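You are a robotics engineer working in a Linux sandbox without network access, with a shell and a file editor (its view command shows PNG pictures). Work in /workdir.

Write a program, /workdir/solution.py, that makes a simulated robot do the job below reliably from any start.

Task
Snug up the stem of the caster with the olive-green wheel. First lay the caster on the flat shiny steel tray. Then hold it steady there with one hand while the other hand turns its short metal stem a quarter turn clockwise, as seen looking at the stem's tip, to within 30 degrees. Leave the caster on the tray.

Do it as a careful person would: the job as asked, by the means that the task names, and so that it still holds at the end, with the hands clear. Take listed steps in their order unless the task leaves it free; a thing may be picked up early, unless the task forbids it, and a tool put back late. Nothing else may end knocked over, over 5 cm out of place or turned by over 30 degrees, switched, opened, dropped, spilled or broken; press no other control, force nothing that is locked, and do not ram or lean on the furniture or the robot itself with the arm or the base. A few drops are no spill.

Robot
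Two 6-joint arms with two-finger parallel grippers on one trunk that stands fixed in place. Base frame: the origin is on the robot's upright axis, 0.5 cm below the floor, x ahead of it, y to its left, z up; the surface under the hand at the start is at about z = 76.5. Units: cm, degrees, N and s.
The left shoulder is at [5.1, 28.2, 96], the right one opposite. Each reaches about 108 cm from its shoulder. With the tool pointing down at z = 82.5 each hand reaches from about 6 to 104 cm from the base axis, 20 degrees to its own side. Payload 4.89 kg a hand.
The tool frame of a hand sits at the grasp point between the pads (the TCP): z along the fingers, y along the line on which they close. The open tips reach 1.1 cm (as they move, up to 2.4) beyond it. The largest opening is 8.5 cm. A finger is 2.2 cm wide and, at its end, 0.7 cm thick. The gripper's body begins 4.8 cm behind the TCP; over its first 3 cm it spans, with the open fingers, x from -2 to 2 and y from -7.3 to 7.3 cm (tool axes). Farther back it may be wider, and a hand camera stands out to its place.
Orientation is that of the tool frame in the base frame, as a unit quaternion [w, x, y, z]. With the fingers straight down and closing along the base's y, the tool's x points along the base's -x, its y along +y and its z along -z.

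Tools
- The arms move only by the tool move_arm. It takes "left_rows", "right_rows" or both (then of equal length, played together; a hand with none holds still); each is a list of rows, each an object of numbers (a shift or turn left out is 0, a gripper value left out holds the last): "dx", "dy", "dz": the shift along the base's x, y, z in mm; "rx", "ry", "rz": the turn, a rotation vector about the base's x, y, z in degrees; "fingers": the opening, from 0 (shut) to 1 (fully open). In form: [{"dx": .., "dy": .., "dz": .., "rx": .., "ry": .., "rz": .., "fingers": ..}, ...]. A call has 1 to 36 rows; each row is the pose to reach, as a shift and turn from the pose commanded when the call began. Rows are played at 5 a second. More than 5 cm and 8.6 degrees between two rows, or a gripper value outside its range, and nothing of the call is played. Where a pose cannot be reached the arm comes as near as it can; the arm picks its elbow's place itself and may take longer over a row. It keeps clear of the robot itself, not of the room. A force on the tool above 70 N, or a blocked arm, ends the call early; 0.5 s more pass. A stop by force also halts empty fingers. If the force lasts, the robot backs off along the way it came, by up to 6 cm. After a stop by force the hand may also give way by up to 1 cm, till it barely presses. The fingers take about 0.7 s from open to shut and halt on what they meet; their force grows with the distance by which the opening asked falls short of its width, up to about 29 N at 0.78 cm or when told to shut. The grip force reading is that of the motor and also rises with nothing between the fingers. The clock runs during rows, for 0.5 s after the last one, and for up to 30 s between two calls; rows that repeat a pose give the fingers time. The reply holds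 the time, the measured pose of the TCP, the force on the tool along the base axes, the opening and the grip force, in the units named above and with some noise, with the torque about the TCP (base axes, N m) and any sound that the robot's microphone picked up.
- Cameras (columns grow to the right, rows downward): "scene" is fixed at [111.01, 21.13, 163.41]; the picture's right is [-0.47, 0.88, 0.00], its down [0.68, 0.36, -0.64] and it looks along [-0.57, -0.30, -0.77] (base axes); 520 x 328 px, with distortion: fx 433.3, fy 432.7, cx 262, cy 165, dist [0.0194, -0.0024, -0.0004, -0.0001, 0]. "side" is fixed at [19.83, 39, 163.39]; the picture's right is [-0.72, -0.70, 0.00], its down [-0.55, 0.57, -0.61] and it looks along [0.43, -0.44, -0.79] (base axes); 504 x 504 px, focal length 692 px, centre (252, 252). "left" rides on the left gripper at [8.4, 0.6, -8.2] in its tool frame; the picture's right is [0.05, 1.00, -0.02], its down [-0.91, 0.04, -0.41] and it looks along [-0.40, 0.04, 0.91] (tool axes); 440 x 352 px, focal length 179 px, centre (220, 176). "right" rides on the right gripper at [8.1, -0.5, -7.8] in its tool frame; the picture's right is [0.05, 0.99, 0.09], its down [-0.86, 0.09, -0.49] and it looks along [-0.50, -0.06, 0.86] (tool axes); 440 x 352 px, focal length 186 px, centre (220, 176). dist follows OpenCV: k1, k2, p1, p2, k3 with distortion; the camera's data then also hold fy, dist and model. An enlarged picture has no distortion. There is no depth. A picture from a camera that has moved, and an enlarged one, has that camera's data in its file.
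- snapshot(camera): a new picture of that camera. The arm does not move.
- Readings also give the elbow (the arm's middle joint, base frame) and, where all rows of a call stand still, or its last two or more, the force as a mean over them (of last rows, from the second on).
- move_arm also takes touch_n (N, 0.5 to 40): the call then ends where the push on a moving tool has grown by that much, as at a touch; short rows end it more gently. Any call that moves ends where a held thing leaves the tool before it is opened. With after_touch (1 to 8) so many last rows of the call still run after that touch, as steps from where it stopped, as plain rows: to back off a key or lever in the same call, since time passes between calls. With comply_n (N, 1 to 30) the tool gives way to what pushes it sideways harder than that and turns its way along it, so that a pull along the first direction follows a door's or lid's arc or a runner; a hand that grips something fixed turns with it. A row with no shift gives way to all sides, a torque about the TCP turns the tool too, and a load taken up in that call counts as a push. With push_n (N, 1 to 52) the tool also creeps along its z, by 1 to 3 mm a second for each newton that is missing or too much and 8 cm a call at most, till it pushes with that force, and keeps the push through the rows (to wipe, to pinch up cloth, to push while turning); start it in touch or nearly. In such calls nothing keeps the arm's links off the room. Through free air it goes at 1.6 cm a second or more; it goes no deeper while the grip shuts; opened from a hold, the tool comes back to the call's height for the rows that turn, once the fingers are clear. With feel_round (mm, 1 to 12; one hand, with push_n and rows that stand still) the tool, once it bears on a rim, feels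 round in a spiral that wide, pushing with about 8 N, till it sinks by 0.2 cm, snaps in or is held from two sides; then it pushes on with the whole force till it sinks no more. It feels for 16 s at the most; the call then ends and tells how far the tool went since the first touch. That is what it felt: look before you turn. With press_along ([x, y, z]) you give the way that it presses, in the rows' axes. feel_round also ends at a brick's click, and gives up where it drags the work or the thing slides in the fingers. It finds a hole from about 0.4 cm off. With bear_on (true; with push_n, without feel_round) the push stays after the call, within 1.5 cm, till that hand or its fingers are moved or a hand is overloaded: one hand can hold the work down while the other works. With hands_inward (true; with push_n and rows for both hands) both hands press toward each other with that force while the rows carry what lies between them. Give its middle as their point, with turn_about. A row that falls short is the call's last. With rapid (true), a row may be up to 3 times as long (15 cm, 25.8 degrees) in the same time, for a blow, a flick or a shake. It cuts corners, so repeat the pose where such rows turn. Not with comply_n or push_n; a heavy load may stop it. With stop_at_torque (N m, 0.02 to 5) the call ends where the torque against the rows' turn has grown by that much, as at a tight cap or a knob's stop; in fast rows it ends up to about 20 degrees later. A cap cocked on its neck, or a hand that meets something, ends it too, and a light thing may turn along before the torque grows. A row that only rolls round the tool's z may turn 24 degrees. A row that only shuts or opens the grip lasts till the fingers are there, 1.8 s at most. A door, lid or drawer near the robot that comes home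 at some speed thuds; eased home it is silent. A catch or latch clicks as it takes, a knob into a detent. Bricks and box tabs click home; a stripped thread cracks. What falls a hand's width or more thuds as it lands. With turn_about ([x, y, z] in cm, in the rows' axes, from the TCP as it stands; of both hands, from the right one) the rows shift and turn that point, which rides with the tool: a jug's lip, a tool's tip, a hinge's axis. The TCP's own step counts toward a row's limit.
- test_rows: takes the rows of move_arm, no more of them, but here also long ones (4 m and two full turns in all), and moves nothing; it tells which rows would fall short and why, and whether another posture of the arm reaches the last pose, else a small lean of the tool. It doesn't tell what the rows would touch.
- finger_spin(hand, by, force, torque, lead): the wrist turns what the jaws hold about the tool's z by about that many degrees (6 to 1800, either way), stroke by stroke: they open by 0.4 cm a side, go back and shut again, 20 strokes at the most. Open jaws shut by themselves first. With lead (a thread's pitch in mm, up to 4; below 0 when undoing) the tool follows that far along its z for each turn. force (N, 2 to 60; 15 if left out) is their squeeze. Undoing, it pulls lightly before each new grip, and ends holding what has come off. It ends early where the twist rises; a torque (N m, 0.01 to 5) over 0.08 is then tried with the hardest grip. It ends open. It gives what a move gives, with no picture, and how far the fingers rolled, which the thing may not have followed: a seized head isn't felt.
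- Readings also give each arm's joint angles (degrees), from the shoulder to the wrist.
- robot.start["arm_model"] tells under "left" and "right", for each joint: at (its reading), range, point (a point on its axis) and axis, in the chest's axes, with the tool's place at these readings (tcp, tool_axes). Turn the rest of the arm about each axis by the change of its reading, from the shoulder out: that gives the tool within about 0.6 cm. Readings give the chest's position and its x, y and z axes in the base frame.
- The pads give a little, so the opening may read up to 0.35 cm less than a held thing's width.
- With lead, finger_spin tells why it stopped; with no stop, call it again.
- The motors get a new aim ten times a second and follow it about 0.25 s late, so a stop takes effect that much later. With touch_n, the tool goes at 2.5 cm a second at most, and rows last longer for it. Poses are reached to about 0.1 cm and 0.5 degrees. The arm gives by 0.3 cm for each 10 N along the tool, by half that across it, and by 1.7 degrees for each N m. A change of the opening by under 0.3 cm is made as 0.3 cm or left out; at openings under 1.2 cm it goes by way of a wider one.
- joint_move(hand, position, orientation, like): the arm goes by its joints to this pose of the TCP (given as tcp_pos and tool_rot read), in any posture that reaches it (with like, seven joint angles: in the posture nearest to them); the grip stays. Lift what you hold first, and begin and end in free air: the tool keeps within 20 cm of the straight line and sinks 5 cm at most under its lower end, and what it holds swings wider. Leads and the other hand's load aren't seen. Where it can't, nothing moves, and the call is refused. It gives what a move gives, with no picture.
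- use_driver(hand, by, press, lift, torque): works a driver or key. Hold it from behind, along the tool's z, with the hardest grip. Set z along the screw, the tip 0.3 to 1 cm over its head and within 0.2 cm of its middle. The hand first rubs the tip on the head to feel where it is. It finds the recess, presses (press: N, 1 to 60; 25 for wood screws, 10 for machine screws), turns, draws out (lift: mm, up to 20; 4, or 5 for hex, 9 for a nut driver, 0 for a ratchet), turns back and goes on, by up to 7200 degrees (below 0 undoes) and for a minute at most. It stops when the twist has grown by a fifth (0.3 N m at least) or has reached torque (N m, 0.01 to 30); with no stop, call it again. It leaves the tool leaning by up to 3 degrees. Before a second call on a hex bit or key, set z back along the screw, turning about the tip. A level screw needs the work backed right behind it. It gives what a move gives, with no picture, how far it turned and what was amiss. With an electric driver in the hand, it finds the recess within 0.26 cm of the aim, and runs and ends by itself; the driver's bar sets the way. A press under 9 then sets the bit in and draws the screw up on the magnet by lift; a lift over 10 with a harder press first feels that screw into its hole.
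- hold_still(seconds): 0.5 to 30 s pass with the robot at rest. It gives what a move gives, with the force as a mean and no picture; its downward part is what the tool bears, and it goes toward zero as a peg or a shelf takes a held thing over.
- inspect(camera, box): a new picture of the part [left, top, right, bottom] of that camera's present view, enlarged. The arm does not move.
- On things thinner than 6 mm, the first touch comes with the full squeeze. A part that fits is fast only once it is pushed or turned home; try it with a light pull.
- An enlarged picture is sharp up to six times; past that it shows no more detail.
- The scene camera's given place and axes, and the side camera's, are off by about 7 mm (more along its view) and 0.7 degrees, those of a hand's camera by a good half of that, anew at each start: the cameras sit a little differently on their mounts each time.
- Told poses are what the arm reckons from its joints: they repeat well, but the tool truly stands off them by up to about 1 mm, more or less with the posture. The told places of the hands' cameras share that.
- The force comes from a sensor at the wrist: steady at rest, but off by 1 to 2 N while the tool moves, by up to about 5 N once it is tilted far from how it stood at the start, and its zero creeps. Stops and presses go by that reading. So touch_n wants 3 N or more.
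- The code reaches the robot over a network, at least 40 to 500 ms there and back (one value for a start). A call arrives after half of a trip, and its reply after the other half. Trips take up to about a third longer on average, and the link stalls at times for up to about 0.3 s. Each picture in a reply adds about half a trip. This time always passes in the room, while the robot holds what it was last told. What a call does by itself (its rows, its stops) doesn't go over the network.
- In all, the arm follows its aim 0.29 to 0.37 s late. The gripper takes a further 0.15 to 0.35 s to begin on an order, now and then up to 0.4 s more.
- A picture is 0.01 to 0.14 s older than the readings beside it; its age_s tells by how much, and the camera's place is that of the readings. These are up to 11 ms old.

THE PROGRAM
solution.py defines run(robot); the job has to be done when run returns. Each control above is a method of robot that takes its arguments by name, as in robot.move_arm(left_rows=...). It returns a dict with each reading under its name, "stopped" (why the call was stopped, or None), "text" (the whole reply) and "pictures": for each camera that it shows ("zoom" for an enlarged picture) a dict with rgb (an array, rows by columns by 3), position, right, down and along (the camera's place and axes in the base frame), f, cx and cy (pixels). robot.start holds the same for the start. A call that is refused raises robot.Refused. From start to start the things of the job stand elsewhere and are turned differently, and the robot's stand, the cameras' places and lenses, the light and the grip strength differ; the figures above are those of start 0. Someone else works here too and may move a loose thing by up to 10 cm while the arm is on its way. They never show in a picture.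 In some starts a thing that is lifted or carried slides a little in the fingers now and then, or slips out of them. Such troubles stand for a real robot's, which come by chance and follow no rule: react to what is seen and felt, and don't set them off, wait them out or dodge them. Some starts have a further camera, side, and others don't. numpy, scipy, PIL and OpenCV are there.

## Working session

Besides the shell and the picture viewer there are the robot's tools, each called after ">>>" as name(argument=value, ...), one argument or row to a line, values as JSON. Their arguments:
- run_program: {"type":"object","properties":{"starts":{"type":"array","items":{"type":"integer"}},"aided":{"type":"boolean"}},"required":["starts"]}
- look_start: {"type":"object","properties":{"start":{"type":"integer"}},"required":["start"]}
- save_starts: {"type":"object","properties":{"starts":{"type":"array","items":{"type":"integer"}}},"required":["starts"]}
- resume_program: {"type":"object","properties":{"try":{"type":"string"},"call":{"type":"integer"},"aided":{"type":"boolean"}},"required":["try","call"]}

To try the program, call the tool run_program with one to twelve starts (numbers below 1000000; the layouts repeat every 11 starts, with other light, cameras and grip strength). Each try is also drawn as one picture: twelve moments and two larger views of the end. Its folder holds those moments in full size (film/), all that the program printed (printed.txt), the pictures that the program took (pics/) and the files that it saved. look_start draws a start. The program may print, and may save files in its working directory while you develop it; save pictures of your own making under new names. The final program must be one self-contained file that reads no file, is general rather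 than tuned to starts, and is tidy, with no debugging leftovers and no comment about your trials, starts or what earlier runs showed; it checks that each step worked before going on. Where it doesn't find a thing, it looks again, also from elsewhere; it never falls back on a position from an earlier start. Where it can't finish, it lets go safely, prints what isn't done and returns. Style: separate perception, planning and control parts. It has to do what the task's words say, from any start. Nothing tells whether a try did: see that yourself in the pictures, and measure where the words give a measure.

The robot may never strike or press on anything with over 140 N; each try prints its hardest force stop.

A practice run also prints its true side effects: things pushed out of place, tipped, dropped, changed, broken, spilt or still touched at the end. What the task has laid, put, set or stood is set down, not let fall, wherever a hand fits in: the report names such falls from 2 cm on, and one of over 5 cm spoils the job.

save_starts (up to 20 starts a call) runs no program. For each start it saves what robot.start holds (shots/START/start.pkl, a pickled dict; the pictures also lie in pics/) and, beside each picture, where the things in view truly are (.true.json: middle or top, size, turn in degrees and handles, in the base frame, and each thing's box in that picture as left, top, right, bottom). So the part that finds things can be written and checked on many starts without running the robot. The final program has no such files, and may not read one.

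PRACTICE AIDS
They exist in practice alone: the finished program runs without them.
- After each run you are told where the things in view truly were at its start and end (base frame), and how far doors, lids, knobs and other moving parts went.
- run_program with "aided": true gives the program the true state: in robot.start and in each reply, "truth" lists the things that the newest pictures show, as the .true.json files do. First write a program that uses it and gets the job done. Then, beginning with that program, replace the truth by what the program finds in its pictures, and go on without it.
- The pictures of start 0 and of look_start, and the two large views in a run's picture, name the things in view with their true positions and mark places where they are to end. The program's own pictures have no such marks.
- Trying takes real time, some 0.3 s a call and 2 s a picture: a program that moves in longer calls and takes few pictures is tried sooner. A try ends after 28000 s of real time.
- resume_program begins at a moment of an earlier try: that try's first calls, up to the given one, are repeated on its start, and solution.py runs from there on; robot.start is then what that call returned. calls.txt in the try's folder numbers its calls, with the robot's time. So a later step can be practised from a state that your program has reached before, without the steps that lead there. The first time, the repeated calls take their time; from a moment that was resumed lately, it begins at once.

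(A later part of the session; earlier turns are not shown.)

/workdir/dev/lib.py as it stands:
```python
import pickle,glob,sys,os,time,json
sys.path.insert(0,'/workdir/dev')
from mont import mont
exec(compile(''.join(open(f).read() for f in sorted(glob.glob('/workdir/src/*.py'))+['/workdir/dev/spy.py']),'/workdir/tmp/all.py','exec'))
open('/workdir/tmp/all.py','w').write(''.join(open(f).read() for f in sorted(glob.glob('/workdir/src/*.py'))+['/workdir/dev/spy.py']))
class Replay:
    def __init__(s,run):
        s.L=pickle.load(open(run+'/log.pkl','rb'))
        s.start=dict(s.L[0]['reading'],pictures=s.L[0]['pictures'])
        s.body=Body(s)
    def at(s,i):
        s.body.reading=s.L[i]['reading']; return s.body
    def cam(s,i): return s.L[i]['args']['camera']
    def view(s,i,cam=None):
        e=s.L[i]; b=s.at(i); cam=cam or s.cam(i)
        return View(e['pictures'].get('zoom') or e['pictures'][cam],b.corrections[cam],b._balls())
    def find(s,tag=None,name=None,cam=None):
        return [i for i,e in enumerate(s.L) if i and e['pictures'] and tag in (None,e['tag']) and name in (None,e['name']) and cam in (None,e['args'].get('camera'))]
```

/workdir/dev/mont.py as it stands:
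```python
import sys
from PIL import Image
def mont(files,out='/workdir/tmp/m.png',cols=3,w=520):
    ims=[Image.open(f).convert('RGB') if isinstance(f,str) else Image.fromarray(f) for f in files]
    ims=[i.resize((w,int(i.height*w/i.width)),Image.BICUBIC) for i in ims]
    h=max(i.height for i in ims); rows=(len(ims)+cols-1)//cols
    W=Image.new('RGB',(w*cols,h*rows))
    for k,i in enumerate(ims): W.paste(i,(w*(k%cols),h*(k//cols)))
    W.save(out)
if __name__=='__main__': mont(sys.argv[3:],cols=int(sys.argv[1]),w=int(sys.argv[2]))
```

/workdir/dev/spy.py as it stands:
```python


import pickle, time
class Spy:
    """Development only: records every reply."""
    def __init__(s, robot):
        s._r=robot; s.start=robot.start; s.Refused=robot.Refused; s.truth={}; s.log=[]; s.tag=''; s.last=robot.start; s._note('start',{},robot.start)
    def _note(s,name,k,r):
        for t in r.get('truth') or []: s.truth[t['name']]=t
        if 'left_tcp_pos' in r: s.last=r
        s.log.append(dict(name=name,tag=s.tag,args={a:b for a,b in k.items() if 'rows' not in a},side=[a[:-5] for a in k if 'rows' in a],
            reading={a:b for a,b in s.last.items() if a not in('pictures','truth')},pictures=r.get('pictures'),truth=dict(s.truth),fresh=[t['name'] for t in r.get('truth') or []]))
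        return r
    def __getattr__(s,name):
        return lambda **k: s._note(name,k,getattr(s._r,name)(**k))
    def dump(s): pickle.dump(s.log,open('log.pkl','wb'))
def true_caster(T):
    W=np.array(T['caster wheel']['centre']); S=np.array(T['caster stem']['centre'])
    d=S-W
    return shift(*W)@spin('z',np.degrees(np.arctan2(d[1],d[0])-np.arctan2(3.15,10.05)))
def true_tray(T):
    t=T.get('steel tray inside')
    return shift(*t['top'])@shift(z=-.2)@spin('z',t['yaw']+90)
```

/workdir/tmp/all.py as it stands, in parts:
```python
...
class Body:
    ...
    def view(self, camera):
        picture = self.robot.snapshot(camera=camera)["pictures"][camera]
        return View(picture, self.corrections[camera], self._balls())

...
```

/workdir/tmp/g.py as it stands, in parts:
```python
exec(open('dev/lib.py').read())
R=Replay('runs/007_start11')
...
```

>>> run_program(
  starts=[12,2,14,4,16,6,18,9,10],
  aided=true,
)

```text
start 12: the program ran to its end; ended at 244 s after 106 calls; force stops 0; side effects: test tray was pushed out of place; picture: runs/009_start12/film.png
truly, at the start (base frame, cm): swivel caster middle [45.0, 9.2, 78.0], turned -8.0 degrees; steel tray inside top [65.7, 16.7, 75.2], turned -20.0 degrees; caster stem middle [45.2, 15.7, 78.0], turned to 0.0 degrees (shut 0.0, open 360.0); sale box middle [66.2, 54.7, 81.0], turned -85.0 degrees; caster wheel middle [46.9, 5.3, 78.0], turned to -0.0 degrees (shut 0.0, open 360.0); microfibre cloth middle [34.1, 51.2, 75.3], its own corners [[22.6, 60.8, 75.3], [24.3, 40.4, 75.3], [44.8, 41.9, 75.3], [43.2, 62.3, 75.4]], 100% lying open; agitator cap bag middle [49.8, -24.6, 75.6], turned -115.0 degrees; fifty cent push bar middle [69.5, -24.6, 76.9], slid to -0.0 (shut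 0.0, open 5.8); fifty cent coin slide middle [73.3, -24.9, 78.2], turned -95.0 degrees; agitator cap bag middle [53.1, -36.3, 75.6], turned -87.0 degrees; steel tray middle [65.7, 16.7, 75.6], turned -20.0 degrees; seventy-five cent push bar middle [71.6, -36.7, 76.9], slid to -0.0 (shut 0.0, open 5.8); seventy-five cent coin slide middle [75.5, -36.4, 78.2], turned -86.0 degrees
truly, at the end (base frame, cm): swivel caster middle [67.2, 16.9, 78.0], turned 153.0 degrees; steel tray inside top [75.3, 8.2, 75.2], turned -46.0 degrees; caster stem middle [64.9, 10.9, 78.0], turned to -91.0 degrees (shut 0.0, open 360.0); agitator cap bag middle [47.8, -44.5, 75.9], turned -82.0 degrees; agitator cap bag middle [53.1, -36.3, 75.6], turned -87.0 degrees; microfibre cloth middle [34.1, 51.2, 75.3], its own corners [[22.6, 60.8, 75.3], [24.3, 40.4, 75.3], [44.8, 41.9, 75.3], [43.2, 62.3, 75.4]], 100% lying open; agitator cap bag middle [49.8, -24.6, 75.6], turned -115.0 degrees; sale box middle [66.2, 54.7, 81.0], turned -85.0 degrees; clutch spring bag middle [67.5, -50.8, 76.0], turned -87.0 degrees; seventy-five cent push bar middle [71.6, -36.7, 76.9], slid to -0.0 (shut 0.0, open 5.8)
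truly, parts that move: caster stem turns from 0 (shut) to 360 (open) degrees: 0 at the start, -91 to 0 on the way, -91 at the end; caster wheel turns from 0 (shut) to 360 (open) degrees: -0 at the start, -11.5 to -0 on the way, -2.7 at the end; fifty cent push bar slides from 0 (shut) to 58 (open) mm: -0 at the start, -0 to -0 on the way, -0 at the end; seventy-five cent push bar slides from 0 (shut) to 58 (open) mm: -0 at the start, -0 to -0 on the way, -0 at the end
grip right 125.4 F [0.8, 0.1, -0.7] gap 5.51 stem 0.0 [42.8, 2.2, 78.0] 16.0 0 
lift right 131.4 F [0.4, -2.5, 8.3] gap 4.72 stem -2.0 [42.3, 2.2, 78.0] 14.0 5 
carried right 146.9 F [-1.7, 3.3, 20.4] gap 3.7 stem -21.4 [67.5, 16.6, 78.4] 152.0 12 
down right 152.3 F [0.7, 1.1, 1.6] gap 3.7 stem -21.4 [67.5, 16.7, 78.3] 152.0 12 
laid right 162.9 F [0.5, -0.4, -1.3] gap 8.51 stem -21.4 [67.0, 16.9, 78.0] 154.0 0 
right Stance(holder='left', hold_lean=10, turner='right', turn_lean=30, swing=(-30, 32), margin=np.float64(3.003124237432848), cost=np.float64(0.09352634796627661)) [-10.1 -14.5]
touch 0.03
hold left 192.9 F [-4.9, -1.5, 7.1] gap 3.46 stem -21.4 [67.1, 16.9, 78.0] 152.0 0 
 g right 211.9 F [1.8, -1.4, 1.8] gap 2.01 stem -45.8 [67.2, 16.9, 78.0] 153.0 0 
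 a right 218.2 F [3.4, 0.6, 2.0] gap 2.01 stem -91.0 [67.2, 16.9, 78.0] 153.0 0 
end left 243.7 F [-0.2, -0.2, -0.4] gap 5.54 stem -91.0 [67.2, 16.9, 78.0] 153.0 0

start 2: the program ran to its end; ended at 206 s after 110 calls; force stops 0; side effects: none; picture: runs/009_start2/film.png
truly, at the start (base frame, cm): swivel caster middle [44.2, 4.7, 78.7], turned 14.0 degrees; steel tray inside top [68.0, -4.3, 75.9], turned -64.0 degrees; caster stem middle [41.9, 10.7, 78.7], turned to 0.0 degrees (shut 0.0, open 360.0); agitator cap bag middle [47.3, -29.1, 76.3], turned -123.0 degrees; fifty cent push bar middle [68.4, -28.8, 77.6], slid to -0.0 (shut 0.0, open 5.8); caster wheel middle [47.4, 1.8, 78.7], turned to -0.0 degrees (shut 0.0, open 360.0); fifty cent coin slide middle [72.3, -28.9, 78.9], turned -91.0 degrees; agitator cap bag middle [51.9, -40.1, 76.2], turned -86.0 degrees; sale box middle [63.4, 52.4, 81.7], turned -86.0 degrees; steel tray middle [68.0, -4.3, 76.3], turned -64.0 degrees; seventy-five cent push bar middle [70.5, -40.1, 77.6], slid to -0.0 (shut 0.0, open 5.8); seventy-five cent coin slide middle [74.3, -39.8, 78.9], turned -85.0 degrees; agitator cap bag middle [51.5, -47.7, 76.6], turned -99.0 degrees
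truly, at the end (base frame, cm): swivel caster middle [68.1, -5.3, 78.9], turned 91.0 degrees; steel tray inside top [68.0, -4.3, 75.9], turned -64.0 degrees; caster stem middle [61.7, -6.1, 78.9], turned to -90.5 degrees (shut 0.0, open 360.0); agitator cap bag middle [51.9, -40.1, 76.2], turned -86.0 degrees; agitator cap bag middle [51.5, -47.7, 76.6], turned -99.0 degrees; agitator cap bag middle [47.3, -29.1, 76.3], turned -123.0 degrees; microfibre cloth middle [31.3, 47.0, 76.0], its own corners [[19.7, 56.4, 76.0], [21.7, 36.0, 76.0], [42.2, 38.0, 76.0], [40.2, 58.3, 76.1]], 100% lying open; sale box middle [63.4, 52.4, 81.7], turned -86.0 degrees; clutch spring bag middle [66.6, -54.3, 76.7], turned -86.0 degrees; seventy-five cent push bar middle [70.5, -40.1, 77.6], slid to -0.0 (shut 0.0, open 5.8); fifty cent push bar middle [68.4, -28.8, 77.6], slid to -0.0 (shut 0.0, open 5.8); seventy-five cent coin slide middle [74.3, -39.8, 78.9], turned -85.0 degrees
truly, parts that move: caster stem turns from 0 (shut) to 360 (open) degrees: 0 at the start, -90.5 to 0 on the way, -90.5 at the end; fifty cent push bar slides from 0 (shut) to 58 (open) mm: -0 at the start, -0 to -0 on the way, -0 at the end; caster wheel turns from 0 (shut) to 360 (open) degrees: -0 at the start, -0.8 to 0.8 on the way, 0.8 at the end; seventy-five cent push bar slides from 0 (shut) to 58 (open) mm: -0 at the start, -0 to -0 on the way, -0 at the end
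grip right 93.6 F [-0.1, 0.3, 1.0] gap 5.52 stem -0.0 [44.2, 4.7, 78.7] 14.0 0 
lift right 98.0 F [-0.1, 0.5, -8.5] gap 5.52 stem 0.0 [44.2, 4.7, 81.1] 14.0 11 
carried right 103.4 F [-0.1, 0.1, -7.9] gap 5.52 stem 0.0 [67.8, -5.2, 81.1] 92.0 11 
down right 107.8 F [0.5, 1.1, -4.8] gap 5.52 stem 0.0 [67.9, -5.1, 79.0] 92.0 0 
laid right 115.8 F [0.9, -0.9, 0.3] gap 8.51 stem 0.0 [68.0, -5.1, 78.9] 92.0 0 
right Stance(holder='left', hold_lean=10, turner='right', turn_lean=30, swing=(-30, 32), margin=np.float64(3.777714983760303), cost=np.float64(0.04375510738818106)) [2.3 1. ]
touch 0.03
hold left 140.4 F [-1.6, 0.7, 6.6] gap 3.47 stem 0.0 [68.1, -5.3, 78.9] 91.0 0 
 g right 154.6 F [0.4, -1.2, 0.1] gap 4.35 stem -0.0 [68.1, -5.3, 78.9] 91.0 0 
 a right 160.3 F [0.4, -0.7, 1.6] gap 4.35 stem -44.0 [68.1, -5.3, 78.9] 91.0 0 
 g right 177.9 F [0.1, -0.9, -0.5] gap 2.0 stem -45.8 [68.1, -5.3, 78.9] 91.0 0 
 a right 183.8 F [0.7, -0.4, 0.3] gap 2.0 stem -90.5 [68.1, -5.3, 78.9] 91.0 0 
end left 206.0 F [0.4, 0.1, -0.1] gap 5.57 stem -90.5 [68.1, -5.3, 78.9] 91.0 0

start 14: the program ran to its end; ended at 254 s after 118 calls; force stops 0; side effects: none; picture: runs/009_start14/film.png
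truly, at the start (base frame, cm): swivel caster middle [50.4, 2.3, 78.7], turned -19.0 degrees; steel tray inside top [77.1, -8.1, 75.9], turned 124.0 degrees; caster stem middle [51.9, 8.6, 78.7], turned to 0.0 degrees (shut 0.0, open 360.0); fifty cent push bar middle [72.9, -31.2, 77.6], slid to -0.0 (shut 0.0, open 5.8); fifty cent coin slide middle [76.5, -30.1, 78.9], turned -74.0 degrees; seventy-five cent push bar middle [74.5, -42.6, 77.6], slid to -0.0 (shut 0.0, open 5.8); seventy-five cent coin slide middle [78.4, -42.5, 78.9], turned -89.0 degrees; agitator cap bag middle [56.0, -41.2, 76.2], turned -90.0 degrees; agitator cap bag middle [51.6, -33.4, 76.2], turned -82.0 degrees; sale box middle [74.1, 47.7, 81.7], turned -88.0 degrees; agitator cap bag middle [56.5, -47.7, 76.6], turned -90.0 degrees; pump pulley middle [96.5, -44.7, 88.2], turned to 0.0 degrees (shut 0.0, open 360.0); clutch spring bag middle [69.7, -56.5, 76.7], turned -90.0 degrees; drive block bag middle [76.5, -55.9, 77.0], turned -90.0 degrees; steel tray middle [77.1, -8.1, 76.3], turned 124.0 degrees; drain pump middle [95.6, -46.4, 81.2], turned -80.0 degrees
truly, at the end (base frame, cm): swivel caster middle [77.4, -9.1, 78.9], turned 100.0 degrees; steel tray inside top [77.1, -8.1, 75.9], turned 124.0 degrees; caster stem middle [71.2, -10.9, 78.9], turned to -90.9 degrees (shut 0.0, open 360.0); microfibre cloth middle [41.6, 47.1, 76.0], its own corners [[30.7, 57.3, 76.0], [31.3, 36.8, 76.0], [51.9, 37.4, 76.0], [51.3, 57.8, 76.1]], 100% lying open; agitator cap bag middle [51.6, -33.4, 76.2], turned -82.0 degrees; agitator cap bag middle [56.0, -41.2, 76.2], turned -90.0 degrees; agitator cap bag middle [56.5, -47.7, 76.6], turned -90.0 degrees; sale box middle [74.1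, 47.7, 81.7], turned -88.0 degrees
truly, parts that move: caster stem turns from 0 (shut) to 360 (open) degrees: 0 at the start, -90.9 to 1.5 on the way, -90.9 at the end; fifty cent push bar slides from 0 (shut) to 58 (open) mm: -0 at the start, -0 to -0 on the way, -0 at the end; seventy-five cent push bar slides from 0 (shut) to 58 (open) mm: -0 at the start, -0 to -0 on the way, -0 at the end; pump pulley turns from 0 (shut) to 360 (open) degrees: 0 at the start, 0 to 0 on the way, 0 at the end; caster wheel turns from 0 (shut) to 360 (open) degrees: -0 at the start, -10.5 to 12 on the way, 11.7 at the end
grip left 110.3 F [0.2, -0.2, 0.2] gap 5.51 stem 1.5 [43.9, 3.3, 78.7] 8.0 0 
lift left 114.9 F [0.0, 0.1, -8.7] gap 5.51 stem 1.5 [43.9, 3.3, 81.9] 8.0 2 
carried left 133.2 F [-0.3, 0.2, -8.3] gap 5.51 stem 1.5 [77.3, -8.9, 81.9] 100.0 1 
down left 138.4 F [0.4, -0.5, -6.1] gap 5.51 stem 1.5 [77.3, -8.9, 78.9] 100.0 0 
laid left 147.1 F [-0.3, 0.1, 0.1] gap 8.51 stem 1.5 [77.3, -8.9, 78.9] 100.0 0 
left Stance(holder='right', hold_lean=10, turner='left', turn_lean=40, swing=(-30, 32), margin=np.float64(3.4000000000000004), cost=np.float64(0.1171452177686467)) [2.4 1.1]
touch 0.04
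hold right 177.1 F [-0.4, 1.4, 6.1] gap 3.44 stem 1.5 [77.4, -9.0, 78.9] 100.0 0 
 g left 193.1 F [-1.1, 1.6, 1.9] gap 4.37 stem 1.2 [77.4, -9.0, 78.9] 100.0 0 
 a left 199.1 F [-0.4, 0.5, 4.9] gap 4.37 stem -43.7 [77.4, -9.0, 78.9] 100.0 0 
 g left 218.0 F [-1.0, 2.2, 4.4] gap 2.0 stem -45.9 [77.4, -9.1, 78.9] 100.0 0 
 a left 224.0 F [1.2, 0.5, 4.9] gap 2.0 stem -90.9 [77.4, -9.0, 78.9] 100.0 0 
end right 253.7 F [-0.2, -0.3, 0.4] gap 5.48 stem -90.9 [77.4, -9.1, 78.9] 100.0 0

start 4: the program ran to its end; ended at 240 s after 110 calls; force stops 0; side effects: none; picture: runs/009_start4/film.png
truly, at the start (base frame, cm): swivel caster middle [47.4, 2.2, 78.7], turned -13.0 degrees; steel tray inside top [87.3, -20.2, 75.8], turned 49.0 degrees; caster stem middle [48.1, 8.7, 78.7], turned to 0.0 degrees (shut 0.0, open 360.0); fifty cent coin slide middle [70.3, -35.7, 78.8], turned -101.0 degrees; fifty cent push bar middle [66.5, -34.9, 77.6], slid to -0.0 (shut 0.0, open 5.8); seventy-five cent coin slide middle [69.6, -47.6, 78.8], turned -96.0 degrees; seventy-five cent push bar middle [65.8, -47.3, 77.6], slid to -0.0 (shut 0.0, open 5.8); pump pulley middle [86.7, -53.4, 88.1], turned to 0.0 degrees (shut 0.0, open 360.0); drain pump middle [85.3, -54.7, 81.1], turned -97.0 degrees; steel tray middle [87.3, -20.2, 76.2], turned 49.0 degrees; agitator cap bag middle [47.6, -43.6, 76.1], turned -97.0 degrees; drive block bag middle [66.1, -60.8, 76.9], turned -97.0 degrees; agitator cap bag middle [47.3, -50.2, 76.5], turned -97.0 degrees; caster wheel middle [48.9, -1.8, 78.7], turned to -0.0 degrees (shut 0.0, open 360.0); clutch spring bag middle [59.3, -60.4, 76.6], turned -97.0 degrees; agitator cap bag middle [41.8, -32.1, 76.2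], turned -59.0 degrees
truly, at the end (base frame, cm): swivel caster middle [70.1, -10.7, 78.7], turned -3.0 degrees; steel tray inside top [88.2, -20.7, 75.8], turned 49.0 degrees; caster stem middle [69.7, -4.2, 78.7], turned to -90.5 degrees (shut 0.0, open 360.0); agitator cap bag middle [47.6, -43.6, 76.1], turned -97.0 degrees; microfibre cloth middle [44.3, 45.8, 75.9], its own corners [[34.7, 57.3, 75.9], [32.8, 36.9, 75.9], [53.3, 34.9, 75.9], [55.3, 55.2, 76.0]], 100% lying open; agitator cap bag middle [47.3, -50.2, 76.5], turned -97.0 degrees; agitator cap bag middle [41.8, -32.1, 76.2], turned -59.0 degrees; seventy-five cent push bar middle [65.8, -47.3, 77.6], slid to -0.0 (shut 0.0, open 5.8); fifty cent push bar middle [66.5, -34.9, 77.6], slid to -0.0 (shut 0.0, open 5.8); clutch spring bag middle [59.3, -60.4, 76.6], turned -97.0 degrees; seventy-five cent coin slide middle [69.6, -47.6, 78.8], turned -96.0 degrees; fifty cent coin slide middle [70.3, -35.7, 78.8], turned -101.0 degrees; sale box middle [76.0, 44.5, 81.7], turned -94.0 degrees
truly, parts that move: caster stem turns from 0 (shut) to 360 (open) degrees: 0 at the start, -90.5 to 0 on the way, -90.5 at the end; fifty cent push bar slides from 0 (shut) to 58 (open) mm: -0 at the start, -0 to -0 on the way, -0 at the end; seventy-five cent push bar slides from 0 (shut) to 58 (open) mm: -0 at the start, -0 to -0 on the way, -0 at the end; pump pulley turns from 0 (shut) to 360 (open) degrees: 0 at the start, 0 to 0 on the way, 0 at the end; caster wheel turns from 0 (shut) to 360 (open) degrees: -0 at the start, -0 to 2 on the way, 1.3 at the end
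grip right 115.5 F [-0.4, -0.2, 0.0] gap 5.51 stem 0.0 [47.4, 2.2, 78.7] -13.0 0 
lift right 120.8 F [-0.2, -0.3, -9.0] gap 5.51 stem 0.0 [47.4, 2.1, 81.7] -14.0 2 
carried right 126.1 F [1.2, -2.4, 0.1] gap 3.81 stem -0.6 [70.9, -10.5, 78.7] -5.0 0 stopped in row 18 (right hand): the held thing left the tool; the comm
down right 131.3 F [2.5, -1.5, 0.0] gap 3.81 stem -0.6 [70.9, -10.5, 78.7] -5.0 0 
laid right 142.0 F [-0.6, -0.4, -0.2] gap 8.53 stem -0.3 [70.1, -10.6, 78.7] -3.0 0 
right Stance(holder='right', hold_lean=20, turner='left', turn_lean=20, swing=(-30, 32), margin=np.float64(3.066600265340756), cost=np.float64(0.0962735114949713)) [-14.6 -14.1]
touch 0.0
hold right 161.2 F [0.3, -1.2, 7.7] gap 3.4 stem -0.3 [70.1, -10.7, 78.7] -2.0 1 
 g left 178.4 F [-1.6, 0.6, 0.8] gap 4.35 stem -2.1 [70.1, -10.7, 78.7] -3.0 1 
 a left 184.5 F [-3.9, 3.4, 0.1] gap 4.35 stem -45.4 [70.1, -10.7, 78.7] -3.0 1 
 g left 205.6 F [-0.9, -0.9, 2.4] gap 2.0 stem -45.7 [70.1, -10.7, 78.7] -3.0 1 
 a left 211.8 F [-3.1, 2.5, 2.6] gap 2.0 stem -90.5 [70.1, -10.7, 78.7] -3.0 1 
end right 240.2 F [0.0, 0.0, -0.4] gap 5.56 stem -90.5 [70.1, -10.7, 78.7] -3.0 0

start 16: the program ran to its end; ended at 197 s after 101 calls; force stops 0; side effects: test tray was pushed out of place; picture: runs/009_start16/film.png
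truly, at the start (base frame, cm): swivel caster middle [47.0, 9.2, 79.4], turned -11.0 degrees; steel tray inside top [73.3, 1.9, 76.6], turned 52.0 degrees; caster stem middle [47.5, 15.7, 79.4], turned to 0.0 degrees (shut 0.0, open 360.0); sale box middle [65.7, 53.9, 82.4], turned -97.0 degrees; agitator cap bag middle [50.6, -24.5, 76.9], turned -91.0 degrees; fifty cent push bar middle [71.4, -23.8, 78.3], slid to -0.0 (shut 0.0, open 5.8); caster wheel middle [48.7, 5.2, 79.4], turned to -0.0 degrees (shut 0.0, open 360.0); fifty cent coin slide middle [75.1, -23.0, 79.6], turned -78.0 degrees; agitator cap bag middle [55.7, -35.7, 76.9], turned -85.0 degrees; steel tray middle [73.3, 1.9, 76.9], turned 52.0 degrees; seventy-five cent push bar middle [74.3, -35.6, 78.3], slid to -0.0 (shut 0.0, open 5.8); agitator cap bag middle [55.9, -42.6, 77.3], turned -76.0 degrees; seventy-five cent coin slide middle [78.1, -35.2, 79.6], turned -84.0 degrees
truly, at the end (base frame, cm): swivel caster middle [61.8, 0.7, 79.4], turned -45.0 degrees; steel tray inside top [83.3, -3.2, 76.6], turned 51.0 degrees; caster stem middle [65.8, 5.8, 79.4], turned to -89.8 degrees (shut 0.0, open 360.0); agitator cap bag middle [55.9, -42.6, 77.3], turned -76.0 degrees; agitator cap bag middle [55.7, -35.7, 76.9], turned -85.0 degrees; microfibre cloth middle [34.3, 51.3, 76.7], its own corners [[22.7, 60.5, 76.7], [24.9, 40.2, 76.7], [45.3, 42.3, 76.7], [43.2, 62.6, 76.8]], 100% lying open; sale box middle [65.7, 53.9, 82.4], turned -97.0 degrees; agitator cap bag middle [50.6, -24.5, 76.9], turned -91.0 degrees; clutch spring bag middle [70.5, -49.8, 77.4], turned -85.0 degrees
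truly, parts that move: caster stem turns from 0 (shut) to 360 (open) degrees: 0 at the start, -89.8 to 0 on the way, -89.8 at the end; fifty cent push bar slides from 0 (shut) to 58 (open) mm: -0 at the start, -0 to -0 on the way, -0 at the end; caster wheel turns from 0 (shut) to 360 (open) degrees: -0 at the start, -0 to 6.3 on the way, 1.6 at the end; seventy-five cent push bar slides from 0 (shut) to 58 (open) mm: -0 at the start, -0 to -0 on the way, -0 at the end
grip left 102.9 F [-0.9, 0.6, -0.2] gap 5.56 stem 0.0 [47.0, 9.2, 79.4] -11.0 0 
lift left 108.4 F [-0.7, -1.7, 3.0] gap 4.97 stem -2.0 [46.7, 9.3, 79.4] -13.0 3 
carried left 112.7 F [-1.1, -0.8, 3.0] gap 0.0 stem -66.9 [66.0, 1.0, 81.6] -70.0 60 stopped in row 17 (left hand): the held thing left the tool; the comma
down left 116.7 F [-0.1, -0.4, 0.9] gap 0.0 stem -66.9 [66.0, 1.0, 81.6] -70.0 60 
laid left 125.9 F [-1.4, 0.6, 0.4] gap 8.53 stem -68.3 [61.8, 0.7, 79.4] -47.0 0 
left Stance(holder='right', hold_lean=30, turner='left', turn_lean=20, swing=(-22, 24), margin=np.float64(4.482566294493921), cost=np.float64(0.07859917159225036)) [ -8.9 -13.2]
touch 0.02
hold right 153.6 F [1.2, 3.2, 6.5] gap 3.33 stem -68.3 [61.8, 0.7, 79.4] -45.0 1 
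 g left 169.7 F [2.1, -0.4, 0.2] gap 2.03 stem -68.5 [61.8, 0.7, 79.4] -45.0 1 
 a left 173.4 F [0.7, 0.6, -0.3] gap 2.0 stem -89.8 [61.8, 0.7, 79.4] -45.0 1 
end right 197.3 F [0.6, 0.7, 0.0] gap 5.56 stem -89.8 [61.8, 0.7, 79.4] -45.0 0

start 6: the program ran to its end; ended at 201 s after 109 calls; force stops 0; side effects: none; picture: runs/009_start6/film.png
truly, at the start (base frame, cm): swivel caster middle [47.4, -3.2, 79.0], turned -14.0 degrees; steel tray inside top [81.3, -16.6, 76.2], turned 73.0 degrees; caster stem middle [48.2, 3.2, 79.0], turned to 0.0 degrees (shut 0.0, open 360.0); caster wheel middle [48.9, -7.2, 79.0], turned to -0.0 degrees (shut 0.0, open 360.0); fifty cent push bar middle [71.4, -41.4, 77.9], slid to -0.0 (shut 0.0, open 5.8); fifty cent coin slide middle [75.2, -41.7, 79.2], turned -95.0 degrees; seventy-five cent push bar middle [67.2, -52.2, 77.9], slid to -0.0 (shut 0.0, open 5.8); seventy-five cent coin slide middle [71.1, -52.4, 79.2], turned -93.0 degrees; sale box middle [72.2, 39.0, 82.0], turned -96.0 degrees; steel tray middle [81.3, -16.6, 76.5], turned 73.0 degrees; agitator cap bag middle [47.0, -37.3, 76.5], turned -100.0 degrees; microfibre cloth middle [41.5, 39.8, 76.3], its own corners [[31.4, 50.8, 76.3], [30.4, 30.4, 76.3], [50.9, 29.3, 76.3], [52.0, 49.7, 76.3]], 100% lying open; pump pulley middle [88.4, -57.3, 88.4], turned to 0.0 degrees (shut 0.0, open 360.0); agitator cap bag middle [48.2, -50.2, 76.5], turned -88.0 degrees; agitator cap bag middle [48.9, -55.9, 76.9], turned -94.0 degrees; drain pump middle [87.0, -58.7, 81.5], turned -94.0 degrees
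truly, at the end (base frame, cm): swivel caster middle [80.6, -17.0, 79.2], turned 44.0 degrees; steel tray inside top [81.3, -16.6, 76.2], turned 73.0 degrees; caster stem middle [75.6, -12.9, 79.2], turned to -91.2 degrees (shut 0.0, open 360.0); microfibre cloth middle [41.5, 39.8, 76.3], its own corners [[31.4, 50.8, 76.3], [30.4, 30.4, 76.3], [50.9, 29.3, 76.3], [52.0, 49.7, 76.3]], 100% lying open; agitator cap bag middle [47.0, -37.3, 76.5], turned -100.0 degrees; agitator cap bag middle [48.2, -50.2, 76.5], turned -88.0 degrees; agitator cap bag middle [48.9, -55.9, 76.9], turned -94.0 degrees; sale box middle [72.2, 39.0, 82.0], turned -96.0 degrees; seventy-five cent push bar middle [67.2, -52.2, 77.9], slid to -0.0 (shut 0.0, open 5.8); fifty cent push bar middle [71.4, -41.4, 77.9], slid to -0.0 (shut 0.0, open 5.8); seventy-five cent coin slide middle [71.1, -52.4, 79.2], turned -93.0 degrees
truly, parts that move: caster stem turns from 0 (shut) to 360 (open) degrees: 0 at the start, -91.2 to 0 on the way, -91.2 at the end; caster wheel turns from 0 (shut) to 360 (open) degrees: -0 at the start, -9.7 to -0 on the way, -9.7 at the end; fifty cent push bar slides from 0 (shut) to 58 (open) mm: -0 at the start, -0 to -0 on the way, -0 at the end; seventy-five cent push bar slides from 0 (shut) to 58 (open) mm: -0 at the start, -0 to -0 on the way, -0 at the end; pump pulley turns from 0 (shut) to 360 (open) degrees: 0 at the start, 0 to 0 on the way, 0 at the end
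grip right 96.2 F [-0.2, 0.2, 0.2] gap 5.52 stem -0.0 [47.4, -3.2, 79.0] -14.0 0 
lift right 100.7 F [-0.1, 0.0, -9.1] gap 5.52 stem -0.0 [47.5, -3.2, 82.2] -14.0 2 
carried right 106.4 F [-0.3, 0.5, -8.2] gap 5.52 stem -0.0 [80.7, -17.1, 81.3] 50.0 13 
down right 110.6 F [0.0, 0.2, -8.4] gap 5.52 stem -0.0 [80.7, -17.1, 80.0] 50.0 11 
laid right 118.7 F [-0.6, -0.5, -0.5] gap 8.51 stem -2.7 [80.7, -16.8, 79.2] 43.0 0 
right Stance(holder='right', hold_lean=10, turner='left', turn_lean=30, swing=(-10, 36), margin=np.float64(3.7956768621422796), cost=np.float64(0.10724635054465353)) [1.2 1. ]
touch 0.04
hold right 134.0 F [1.9, 1.7, 6.2] gap 3.47 stem -2.7 [80.7, -17.0, 79.2] 44.0 0 
 g left 149.7 F [0.6, -0.9, 0.2] gap 4.37 stem -2.4 [80.6, -17.0, 79.2] 44.0 0 
 a left 155.6 F [-0.3, -1.3, 3.0] gap 4.37 stem -47.1 [80.6, -17.0, 79.2] 44.0 0 
 g left 172.7 F [1.0, -0.4, 2.2] gap 2.0 stem -66.0 [80.6, -17.0, 79.2] 44.0 0 
 a left 176.7 F [0.5, -0.8, 3.2] gap 2.0 stem -91.1 [80.6, -17.0, 79.2] 44.0 0 
end right 201.2 F [-0.5, 0.7, 0.2] gap 5.52 stem -91.2 [80.6, -17.0, 79.2] 44.0 0

start 18: the program ran to its end; ended at 259 s after 116 calls; force stops 0; side effects: none; picture: runs/009_start18/film.png
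truly, at the start (base frame, cm): swivel caster middle [46.1, 1.7, 79.2], turned 15.0 degrees; steel tray inside top [80.9, -9.7, 76.4], turned 95.0 degrees; caster stem middle [43.7, 7.7, 79.2], turned to 0.0 degrees (shut 0.0, open 360.0); fifty cent push bar middle [68.3, -34.0, 78.1], slid to -0.0 (shut 0.0, open 5.8); fifty cent coin slide middle [72.1, -34.2, 79.3], turned -93.0 degrees; seventy-five cent push bar middle [68.1, -44.6, 78.1], slid to -0.0 (shut 0.0, open 5.8); seventy-five cent coin slide middle [71.9, -44.6, 79.3], turned -90.0 degrees; caster wheel middle [49.4, -1.1, 79.2], turned to -0.0 degrees (shut 0.0, open 360.0); pump pulley middle [91.3, -42.0, 88.6], turned to 0.0 degrees (shut 0.0, open 360.0); agitator cap bag middle [49.6, -42.6, 76.7], turned -92.0 degrees; agitator cap bag middle [44.2, -32.7, 76.7], turned -104.0 degrees; sale box middle [69.2, 45.6, 82.2], turned -87.0 degrees; agitator cap bag middle [49.9, -49.1, 77.1], turned -92.0 degrees; steel tray middle [80.9, -9.7, 76.7], turned 95.0 degrees; drain pump middle [90.6, -43.8, 81.7], turned -73.0 degrees; microfibre cloth middle [38.1, 46.2, 76.5], its own corners [[27.5, 56.7, 76.5], [27.4, 36.2, 76.5], [48.0, 36.1, 76.5], [48.1, 56.5, 76.5]], 100% lying open
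truly, at the end (base frame, cm): swivel caster middle [80.6, -10.9, 79.4], turned 89.0 degrees; steel tray inside top [80.9, -9.7, 76.4], turned 95.0 degrees; caster stem middle [74.1, -11.5, 79.4], turned to -90.6 degrees (shut 0.0, open 360.0); agitator cap bag middle [49.6, -42.6, 76.7], turned -92.0 degrees; microfibre cloth middle [38.1, 46.2, 76.5], its own corners [[27.5, 56.7, 76.5], [27.4, 36.2, 76.5], [48.0, 36.1, 76.5], [48.1, 56.5, 76.5]], 100% lying open; agitator cap bag middle [44.2, -32.7, 76.7], turned -104.0 degrees; agitator cap bag middle [49.9, -49.1, 77.1], turned -92.0 degrees; sale box middle [69.2, 45.6, 82.2], turned -87.0 degrees; seventy-five cent push bar middle [68.1, -44.6, 78.1], slid to -0.0 (shut 0.0, open 5.8); clutch spring bag middle [62.8, -58.3, 77.2], turned -92.0 degrees; fifty cent push bar middle [68.3, -34.0, 78.1], slid to -0.0 (shut 0.0, open 5.8); seventy-five cent coin slide middle [71.9, -44.6, 79.3], turned -90.0 degrees; fifty cent coin slide middle [72.1, -34.2, 79.3], turned -93.0 degrees
truly, parts that move: caster stem turns from 0 (shut) to 360 (open) degrees: 0 at the start, -90.6 to 5.1 on the way, -90.6 at the end; fifty cent push bar slides from 0 (shut) to 58 (open) mm: -0 at the start, -0 to -0 on the way, -0 at the end; seventy-five cent push bar slides from 0 (shut) to 58 (open) mm: -0 at the start, -0 to -0 on the way, -0 at the end; caster wheel turns from 0 (shut) to 360 (open) degrees: -0 at the start, -17.5 to -0 on the way, -16.9 at the end; pump pulley turns from 0 (shut) to 360 (open) degrees: 0 at the start, 0 to 0 on the way, 0 at the end
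grip right 121.1 F [-0.5, 0.4, -0.5] gap 5.71 stem 5.0 [44.7, -4.6, 78.9] 80.0 5 
lift right 126.1 F [-0.3, -0.6, -9.8] gap 5.71 stem 5.0 [44.7, -4.7, 82.8] 80.0 5 
carried right 132.6 F [-0.3, 0.2, -8.8] gap 5.71 stem 5.0 [81.0, -11.9, 82.8] 89.0 5 
down right 138.1 F [-0.9, 1.2, -1.3] gap 5.69 stem 5.0 [81.0, -11.8, 79.6] 89.0 3 
laid right 148.0 F [0.3, -1.4, -1.1] gap 8.52 stem 4.8 [81.0, -11.7, 79.4] 89.0 0 
right Stance(holder='right', hold_lean=0, turner='left', turn_lean=40, swing=(-30, 32), margin=np.float64(1.6899857977360568), cost=np.float64(0.28651082542713113)) [1.4 1. ]
touch -0.04
hold right 179.5 F [-2.5, 1.6, 5.6] gap 3.48 stem 4.8 [81.0, -11.7, 79.4] 89.0 0 
 g left 196.4 F [0.2, 1.1, 0.2] gap 4.32 stem 5.1 [81.1, -11.8, 79.4] 89.0 0 
 a left 202.7 F [0.8, -0.8, -0.1] gap 4.32 stem -42.6 [81.1, -11.8, 79.4] 89.0 0 
 g left 222.4 F [0.4, -1.0, 0.3] gap 1.99 stem -45.8 [81.1, -11.8, 79.4] 89.0 0 
 a left 228.5 F [1.1, -2.2, 2.3] gap 1.99 stem -90.6 [81.1, -11.8, 79.4] 89.0 0 
end right 258.6 F [-0.1, -0.9, -0.6] gap 5.52 stem -90.6 [80.6, -10.9, 79.4] 89.0 0

start 9: the program ran to its end; ended at 205 s after 113 calls; force stops 0; side effects: none; picture: runs/009_start9/film.png
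truly, at the start (base frame, cm): swivel caster middle [46.8, -1.1, 79.1], turned -3.0 degrees; steel tray inside top [44.4, -18.8, 76.2], turned -69.0 degrees; caster stem middle [46.4, 5.4, 79.1], turned to 0.0 degrees (shut 0.0, open 360.0); sale box middle [71.4, 37.4, 82.0], turned -90.0 degrees; agitator cap bag middle [52.2, -36.7, 76.6], turned -96.0 degrees; agitator cap bag middle [53.1, -46.3, 76.5], turned -90.0 degrees; seventy-five cent push bar middle [71.6, -47.8, 78.0], slid to -0.0 (shut 0.0, open 5.8); fifty cent push bar middle [75.4, -36.1, 78.0], slid to -0.0 (shut 0.0, open 5.8); agitator cap bag middle [53.5, -52.8, 76.9], turned -90.0 degrees; seventy-five cent coin slide middle [75.4, -47.8, 79.2], turned -89.0 degrees; fifty cent coin slide middle [79.2, -36.0, 79.2], turned -89.0 degrees; steel tray middle [44.4, -18.8, 76.6], turned -69.0 degrees; caster wheel middle [49.0, -4.8, 79.0], turned to -0.0 degrees (shut 0.0, open 360.0); clutch spring bag middle [66.6, -61.7, 77.0], turned -90.0 degrees; microfibre cloth middle [39.4, 42.2, 76.3], its own corners [[28.6, 52.4, 76.3], [29.0, 32.0, 76.3], [49.6, 32.3, 76.3], [49.2, 52.7, 76.4]], 100% lying open; drive block bag middle [73.4, -61.2, 77.3], turned -90.0 degrees
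truly, at the end (base frame, cm): swivel caster middle [44.2, -17.2, 79.3], turned -82.0 degrees; steel tray inside top [44.4, -18.8, 76.2], turned -69.0 degrees; caster stem middle [50.5, -15.6, 79.3], turned to -91.0 degrees (shut 0.0, open 360.0); microfibre cloth middle [39.4, 42.2, 76.3], its own corners [[28.6, 52.4, 76.3], [29.0, 32.0, 76.3], [49.6, 32.3, 76.3], [49.2, 52.7, 76.4]], 100% lying open; agitator cap bag middle [52.2, -36.7, 76.6], turned -96.0 degrees; agitator cap bag middle [53.1, -46.3, 76.5], turned -90.0 degrees; agitator cap bag middle [53.5, -52.8, 76.9], turned -90.0 degrees; caster wheel middle [41.0, -20.2, 79.2], turned to 7.1 degrees (shut 0.0, open 360.0); sale box middle [71.4, 37.4, 82.0], turned -90.0 degrees; steel tray middle [44.4, -18.8, 76.6], turned -69.0 degrees; seventy-five cent push bar middle [71.6, -47.8, 78.0], slid to -0.0 (shut 0.0, open 5.8)
truly, parts that move: caster stem turns from 0 (shut) to 360 (open) degrees: 0 at the start, -91.1 to 0 on the way, -91 at the end; seventy-five cent push bar slides from 0 (shut) to 58 (open) mm: -0 at the start, -0 to -0 on the way, -0 at the end; fifty cent push bar slides from 0 (shut) to 58 (open) mm: -0 at the start, -0 to -0 on the way, -0 at the end; caster wheel turns from 0 (shut) to 360 (open) degrees: -0 at the start, -0 to 8.2 on the way, 7.1 at the end
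grip right 100.8 F [-0.9, 1.2, 0.0] gap 5.67 stem -0.2 [53.2, 5.6, 78.8] -65.0 5 
lift right 105.7 F [-0.1, -0.8, -7.9] gap 5.67 stem -0.2 [53.2, 5.7, 82.5] -65.0 5 
carried right 110.4 F [0.0, -0.4, -8.3] gap 5.67 stem -0.2 [43.9, -17.3, 82.6] -82.0 5 
down right 115.2 F [-0.1, -0.2, -8.2] gap 5.59 stem -0.2 [44.0, -17.2, 79.4] -82.0 3 
laid right 123.5 F [-0.2, 0.1, 0.2] gap 8.48 stem -0.7 [44.2, -17.3, 79.3] -83.0 0 
right Stance(holder='right', hold_lean=20, turner='left', turn_lean=20, swing=(-10, 36), margin=np.float64(3.6085991972845903), cost=np.float64(0.09855289694006084)) [2.4 1. ]
touch 0.07
hold right 139.1 F [-1.0, -0.5, 8.0] gap 3.4 stem -0.7 [44.2, -17.2, 79.3] -83.0 0 
 g left 155.1 F [-0.2, -0.4, 1.4] gap 4.32 stem -0.8 [44.2, -17.2, 79.3] -83.0 0 
 a left 161.1 F [-0.8, -0.1, 1.0] gap 4.32 stem -46.0 [44.2, -17.3, 79.3] -83.0 0 
 g left 178.6 F [0.2, 0.8, 1.6] gap 2.0 stem -66.5 [44.2, -17.3, 79.3] -82.0 0 
 a left 182.5 F [-1.0, 0.1, 3.4] gap 2.0 stem -91.1 [44.2, -17.3, 79.3] -82.0 0 
end right 205.2 F [-0.4, -0.4, -0.2] gap 5.51 stem -91.0 [44.2, -17.2, 79.3] -82.0 0

start 10: the program ran to its end; ended at 236 s after 111 calls; force stops 0; side effects: none; picture: runs/009_start10/film.png
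truly, at the start (base frame, cm): swivel caster middle [45.7, 4.8, 79.3], turned 14.0 degrees; steel tray inside top [72.6, -3.2, 76.5], turned -47.0 degrees; caster stem middle [43.4, 10.8, 79.4], turned to 0.0 degrees (shut 0.0, open 360.0); sale box middle [66.0, 46.3, 82.3], turned -85.0 degrees; fifty cent push bar middle [70.7, -27.1, 78.3], slid to -0.0 (shut 0.0, open 5.8); agitator cap bag middle [45.3, -29.3, 76.9], turned -58.0 degrees; fifty cent coin slide middle [74.5, -26.8, 79.5], turned -86.0 degrees; agitator cap bag middle [53.6, -39.1, 76.8], turned -88.0 degrees; caster wheel middle [49.0, 1.9, 79.3], turned to -0.0 degrees (shut 0.0, open 360.0); seventy-five cent push bar middle [72.1, -39.8, 78.3], slid to -0.0 (shut 0.0, open 5.8); microfibre cloth middle [36.3, 48.8, 76.6], its own corners [[25.1, 58.6, 76.6], [26.3, 38.1, 76.6], [46.9, 39.3, 76.6], [45.7, 59.7, 76.7]], 100% lying open; agitator cap bag middle [54.3, -45.6, 77.2], turned -88.0 degrees; seventy-five cent coin slide middle [76.0, -39.6, 79.5], turned -87.0 degrees; steel tray middle [72.6, -3.2, 76.9], turned -47.0 degrees
truly, at the end (base frame, cm): swivel caster middle [72.9, -4.2, 79.5], turned 108.0 degrees; steel tray inside top [72.6, -3.2, 76.5], turned -47.0 degrees; caster stem middle [67.0, -6.9, 79.6], turned to -90.8 degrees (shut 0.0, open 360.0); agitator cap bag middle [53.6, -39.1, 76.8], turned -88.0 degrees; microfibre cloth middle [36.3, 48.8, 76.6], its own corners [[25.1, 58.6, 76.6], [26.3, 38.1, 76.6], [46.9, 39.3, 76.6], [45.7, 59.7, 76.7]], 100% lying open; agitator cap bag middle [54.3, -45.6, 77.2], turned -88.0 degrees; agitator cap bag middle [45.3, -29.3, 76.9], turned -58.0 degrees; sale box middle [66.0, 46.3, 82.3], turned -85.0 degrees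; clutch spring bag middle [67.7, -53.9, 77.3], turned -88.0 degrees; seventy-five cent push bar middle [72.1, -39.8, 78.3], slid to -0.0 (shut 0.0, open 5.8)
truly, parts that move: caster stem turns from 0 (shut) to 360 (open) degrees: 0 at the start, -90.8 to 0 on the way, -90.8 at the end; fifty cent push bar slides from 0 (shut) to 58 (open) mm: -0 at the start, -0 to -0 on the way, -0 at the end; caster wheel turns from 0 (shut) to 360 (open) degrees: -0 at the start, -0.1 to 20.8 on the way, 20.5 at the end; seventy-five cent push bar slides from 0 (shut) to 58 (open) mm: -0 at the start, -0 to -0 on the way, -0 at the end
grip left 112.1 F [0.0, 0.7, 0.7] gap 5.52 stem 0.0 [45.7, 4.8, 79.3] 14.0 0 
lift left 117.0 F [0.5, 0.6, -9.2] gap 5.52 stem 0.0 [45.7, 4.8, 82.4] 14.0 3 
carried left 135.7 F [-0.6, 0.2, -8.4] gap 5.52 stem -0.0 [72.6, -4.1, 82.2] 109.0 5 
down left 140.9 F [0.5, 0.6, -7.9] gap 5.52 stem -0.0 [72.7, -4.1, 79.9] 108.0 4 
laid left 149.9 F [0.5, 0.7, -1.1] gap 8.48 stem -0.3 [72.6, -4.0, 79.5] 108.0 0 
left Stance(holder='left', hold_lean=20, turner='right', turn_lean=20, swing=(-22, 24), margin=np.float64(3.602225766055607), cost=np.float64(0.0831011887613777)) [2. 1.]
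touch 0.03
hold left 167.0 F [-2.1, 1.2, 5.0] gap 3.4 stem -0.3 [72.8, -4.2, 79.5] 107.0 0 
 g right 182.6 F [2.2, 0.7, 2.7] gap 4.32 stem -0.9 [72.8, -4.2, 79.5] 107.0 0 
 a right 187.7 F [1.9, -0.7, 2.4] gap 4.32 stem -35.7 [72.8, -4.2, 79.5] 107.0 0 
 g right 206.6 F [-2.1, -0.9, 1.6] gap 2.0 stem -53.8 [72.9, -4.2, 79.5] 108.0 0 
 a right 211.9 F [-2.0, -2.4, 2.2] gap 2.0 stem -90.8 [72.9, -4.2, 79.5] 108.0 0 
end left 235.9 F [0.3, 0.0, -0.5] gap 5.56 stem -90.8 [72.9, -4.2, 79.5] 108.0 0
```

```bash
cd /workdir && cat > tmp/v.py <<'E'
exec(open('dev/lib.py').read())
ims=[]
for run in ['009_start12','009_start9','009_start4']:
    R=Replay('runs/'+run)
    for i in R.find('survey')[::3]+R.find('park',cam='scene')+R.find('park',cam='right'): ims.append(R.view(i).rgb)
mont(ims,cols=4,w=440)
E
python3 tmp/v.py
```

```text
(no output)
```

View /workdir/tmp/m.png

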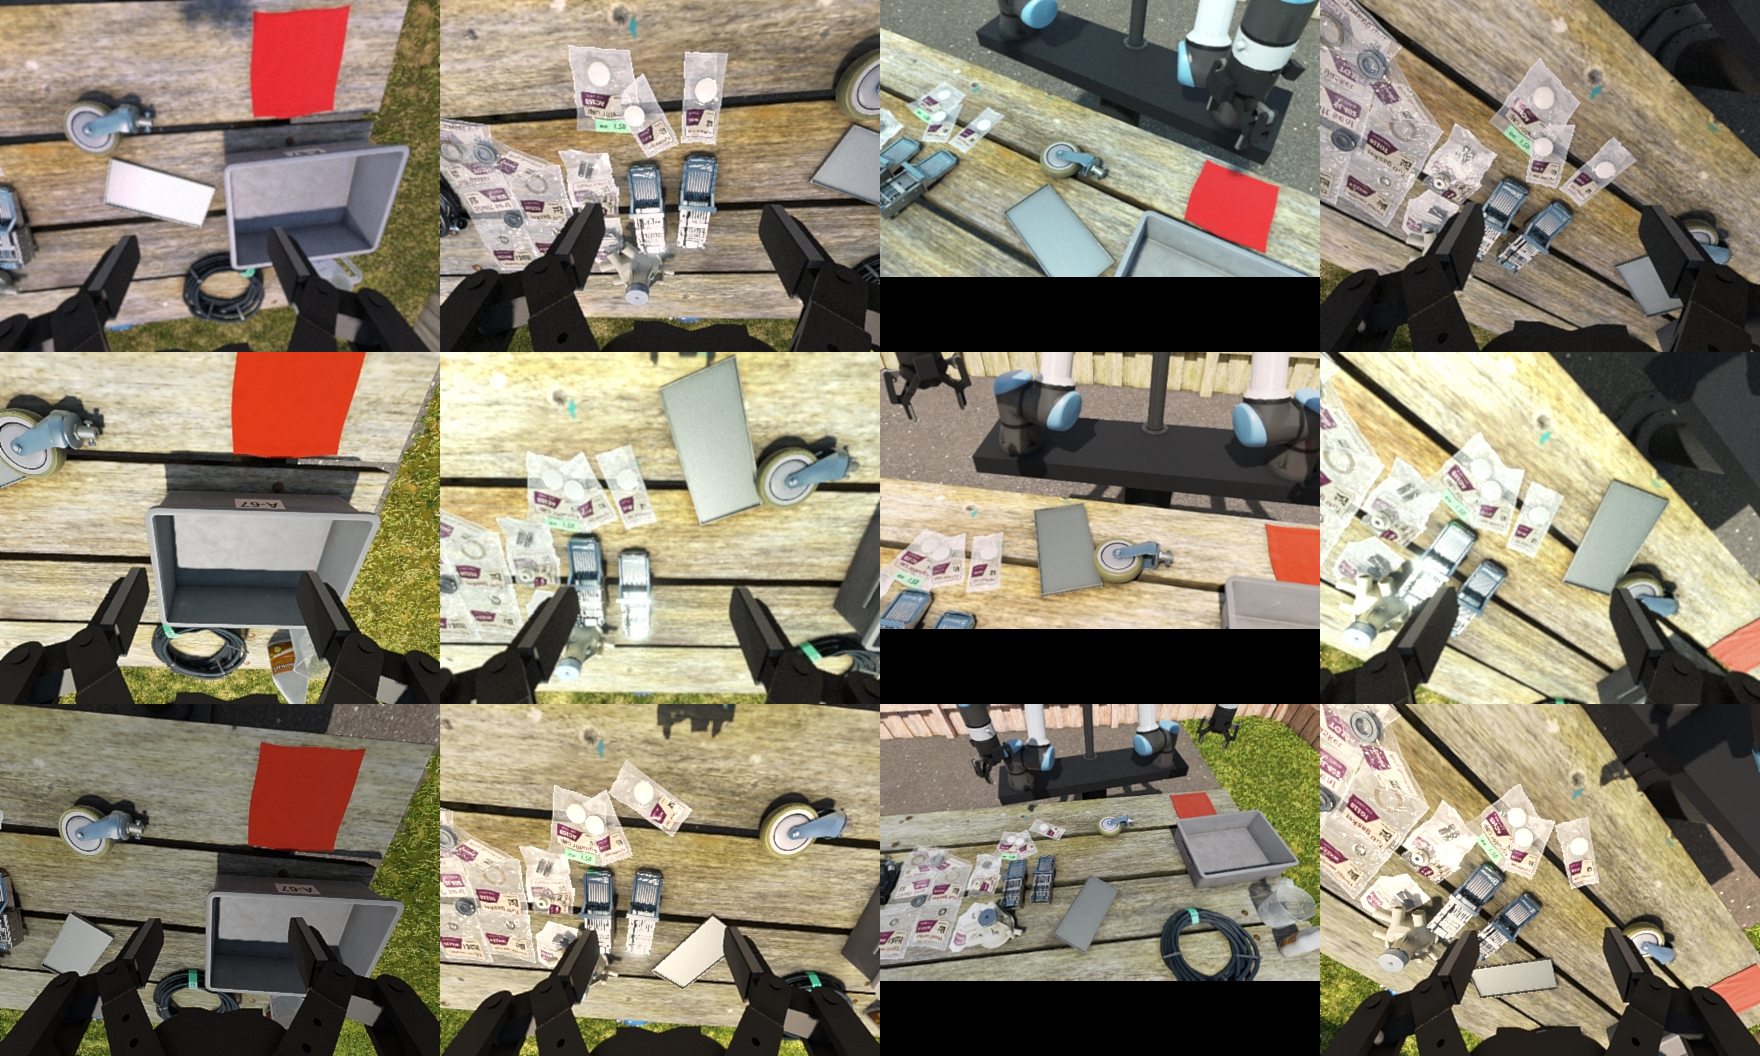

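```bash
cd /workdir && cat > tmp/v.py <<'E'
exec(open('dev/lib.py').read())
ims=[]
for run in ['009_start6','009_start9']:
    R=Replay('runs/'+run)
    for i in R.find('calib','inspect')[:3]+R.find('hover','inspect')[-1:]+R.find('held')[-1:]+R.find('laid','inspect')[-1:]+R.find('stem','snapshot')+R.find('stem','inspect'): ims.append(R.view(i).rgb); print(ims[-1].shape,end='')
mont(ims,cols=5,w=380)
E
python3 tmp/v.py
```

```text
(352, 440, 3)(352, 440, 3)(352, 440, 3)(352, 440, 3)(352, 440, 3)(352, 440, 3)(352, 440, 3)(352, 440, 3)(352, 440, 3)(352, 440, 3)(352, 440, 3)(352, 440, 3)(352, 440, 3)(352, 440, 3)(352, 440, 3)(352, 440, 3)(352, 440, 3)(352, 440, 3)(352, 440, 3)(352, 440, 3)
```

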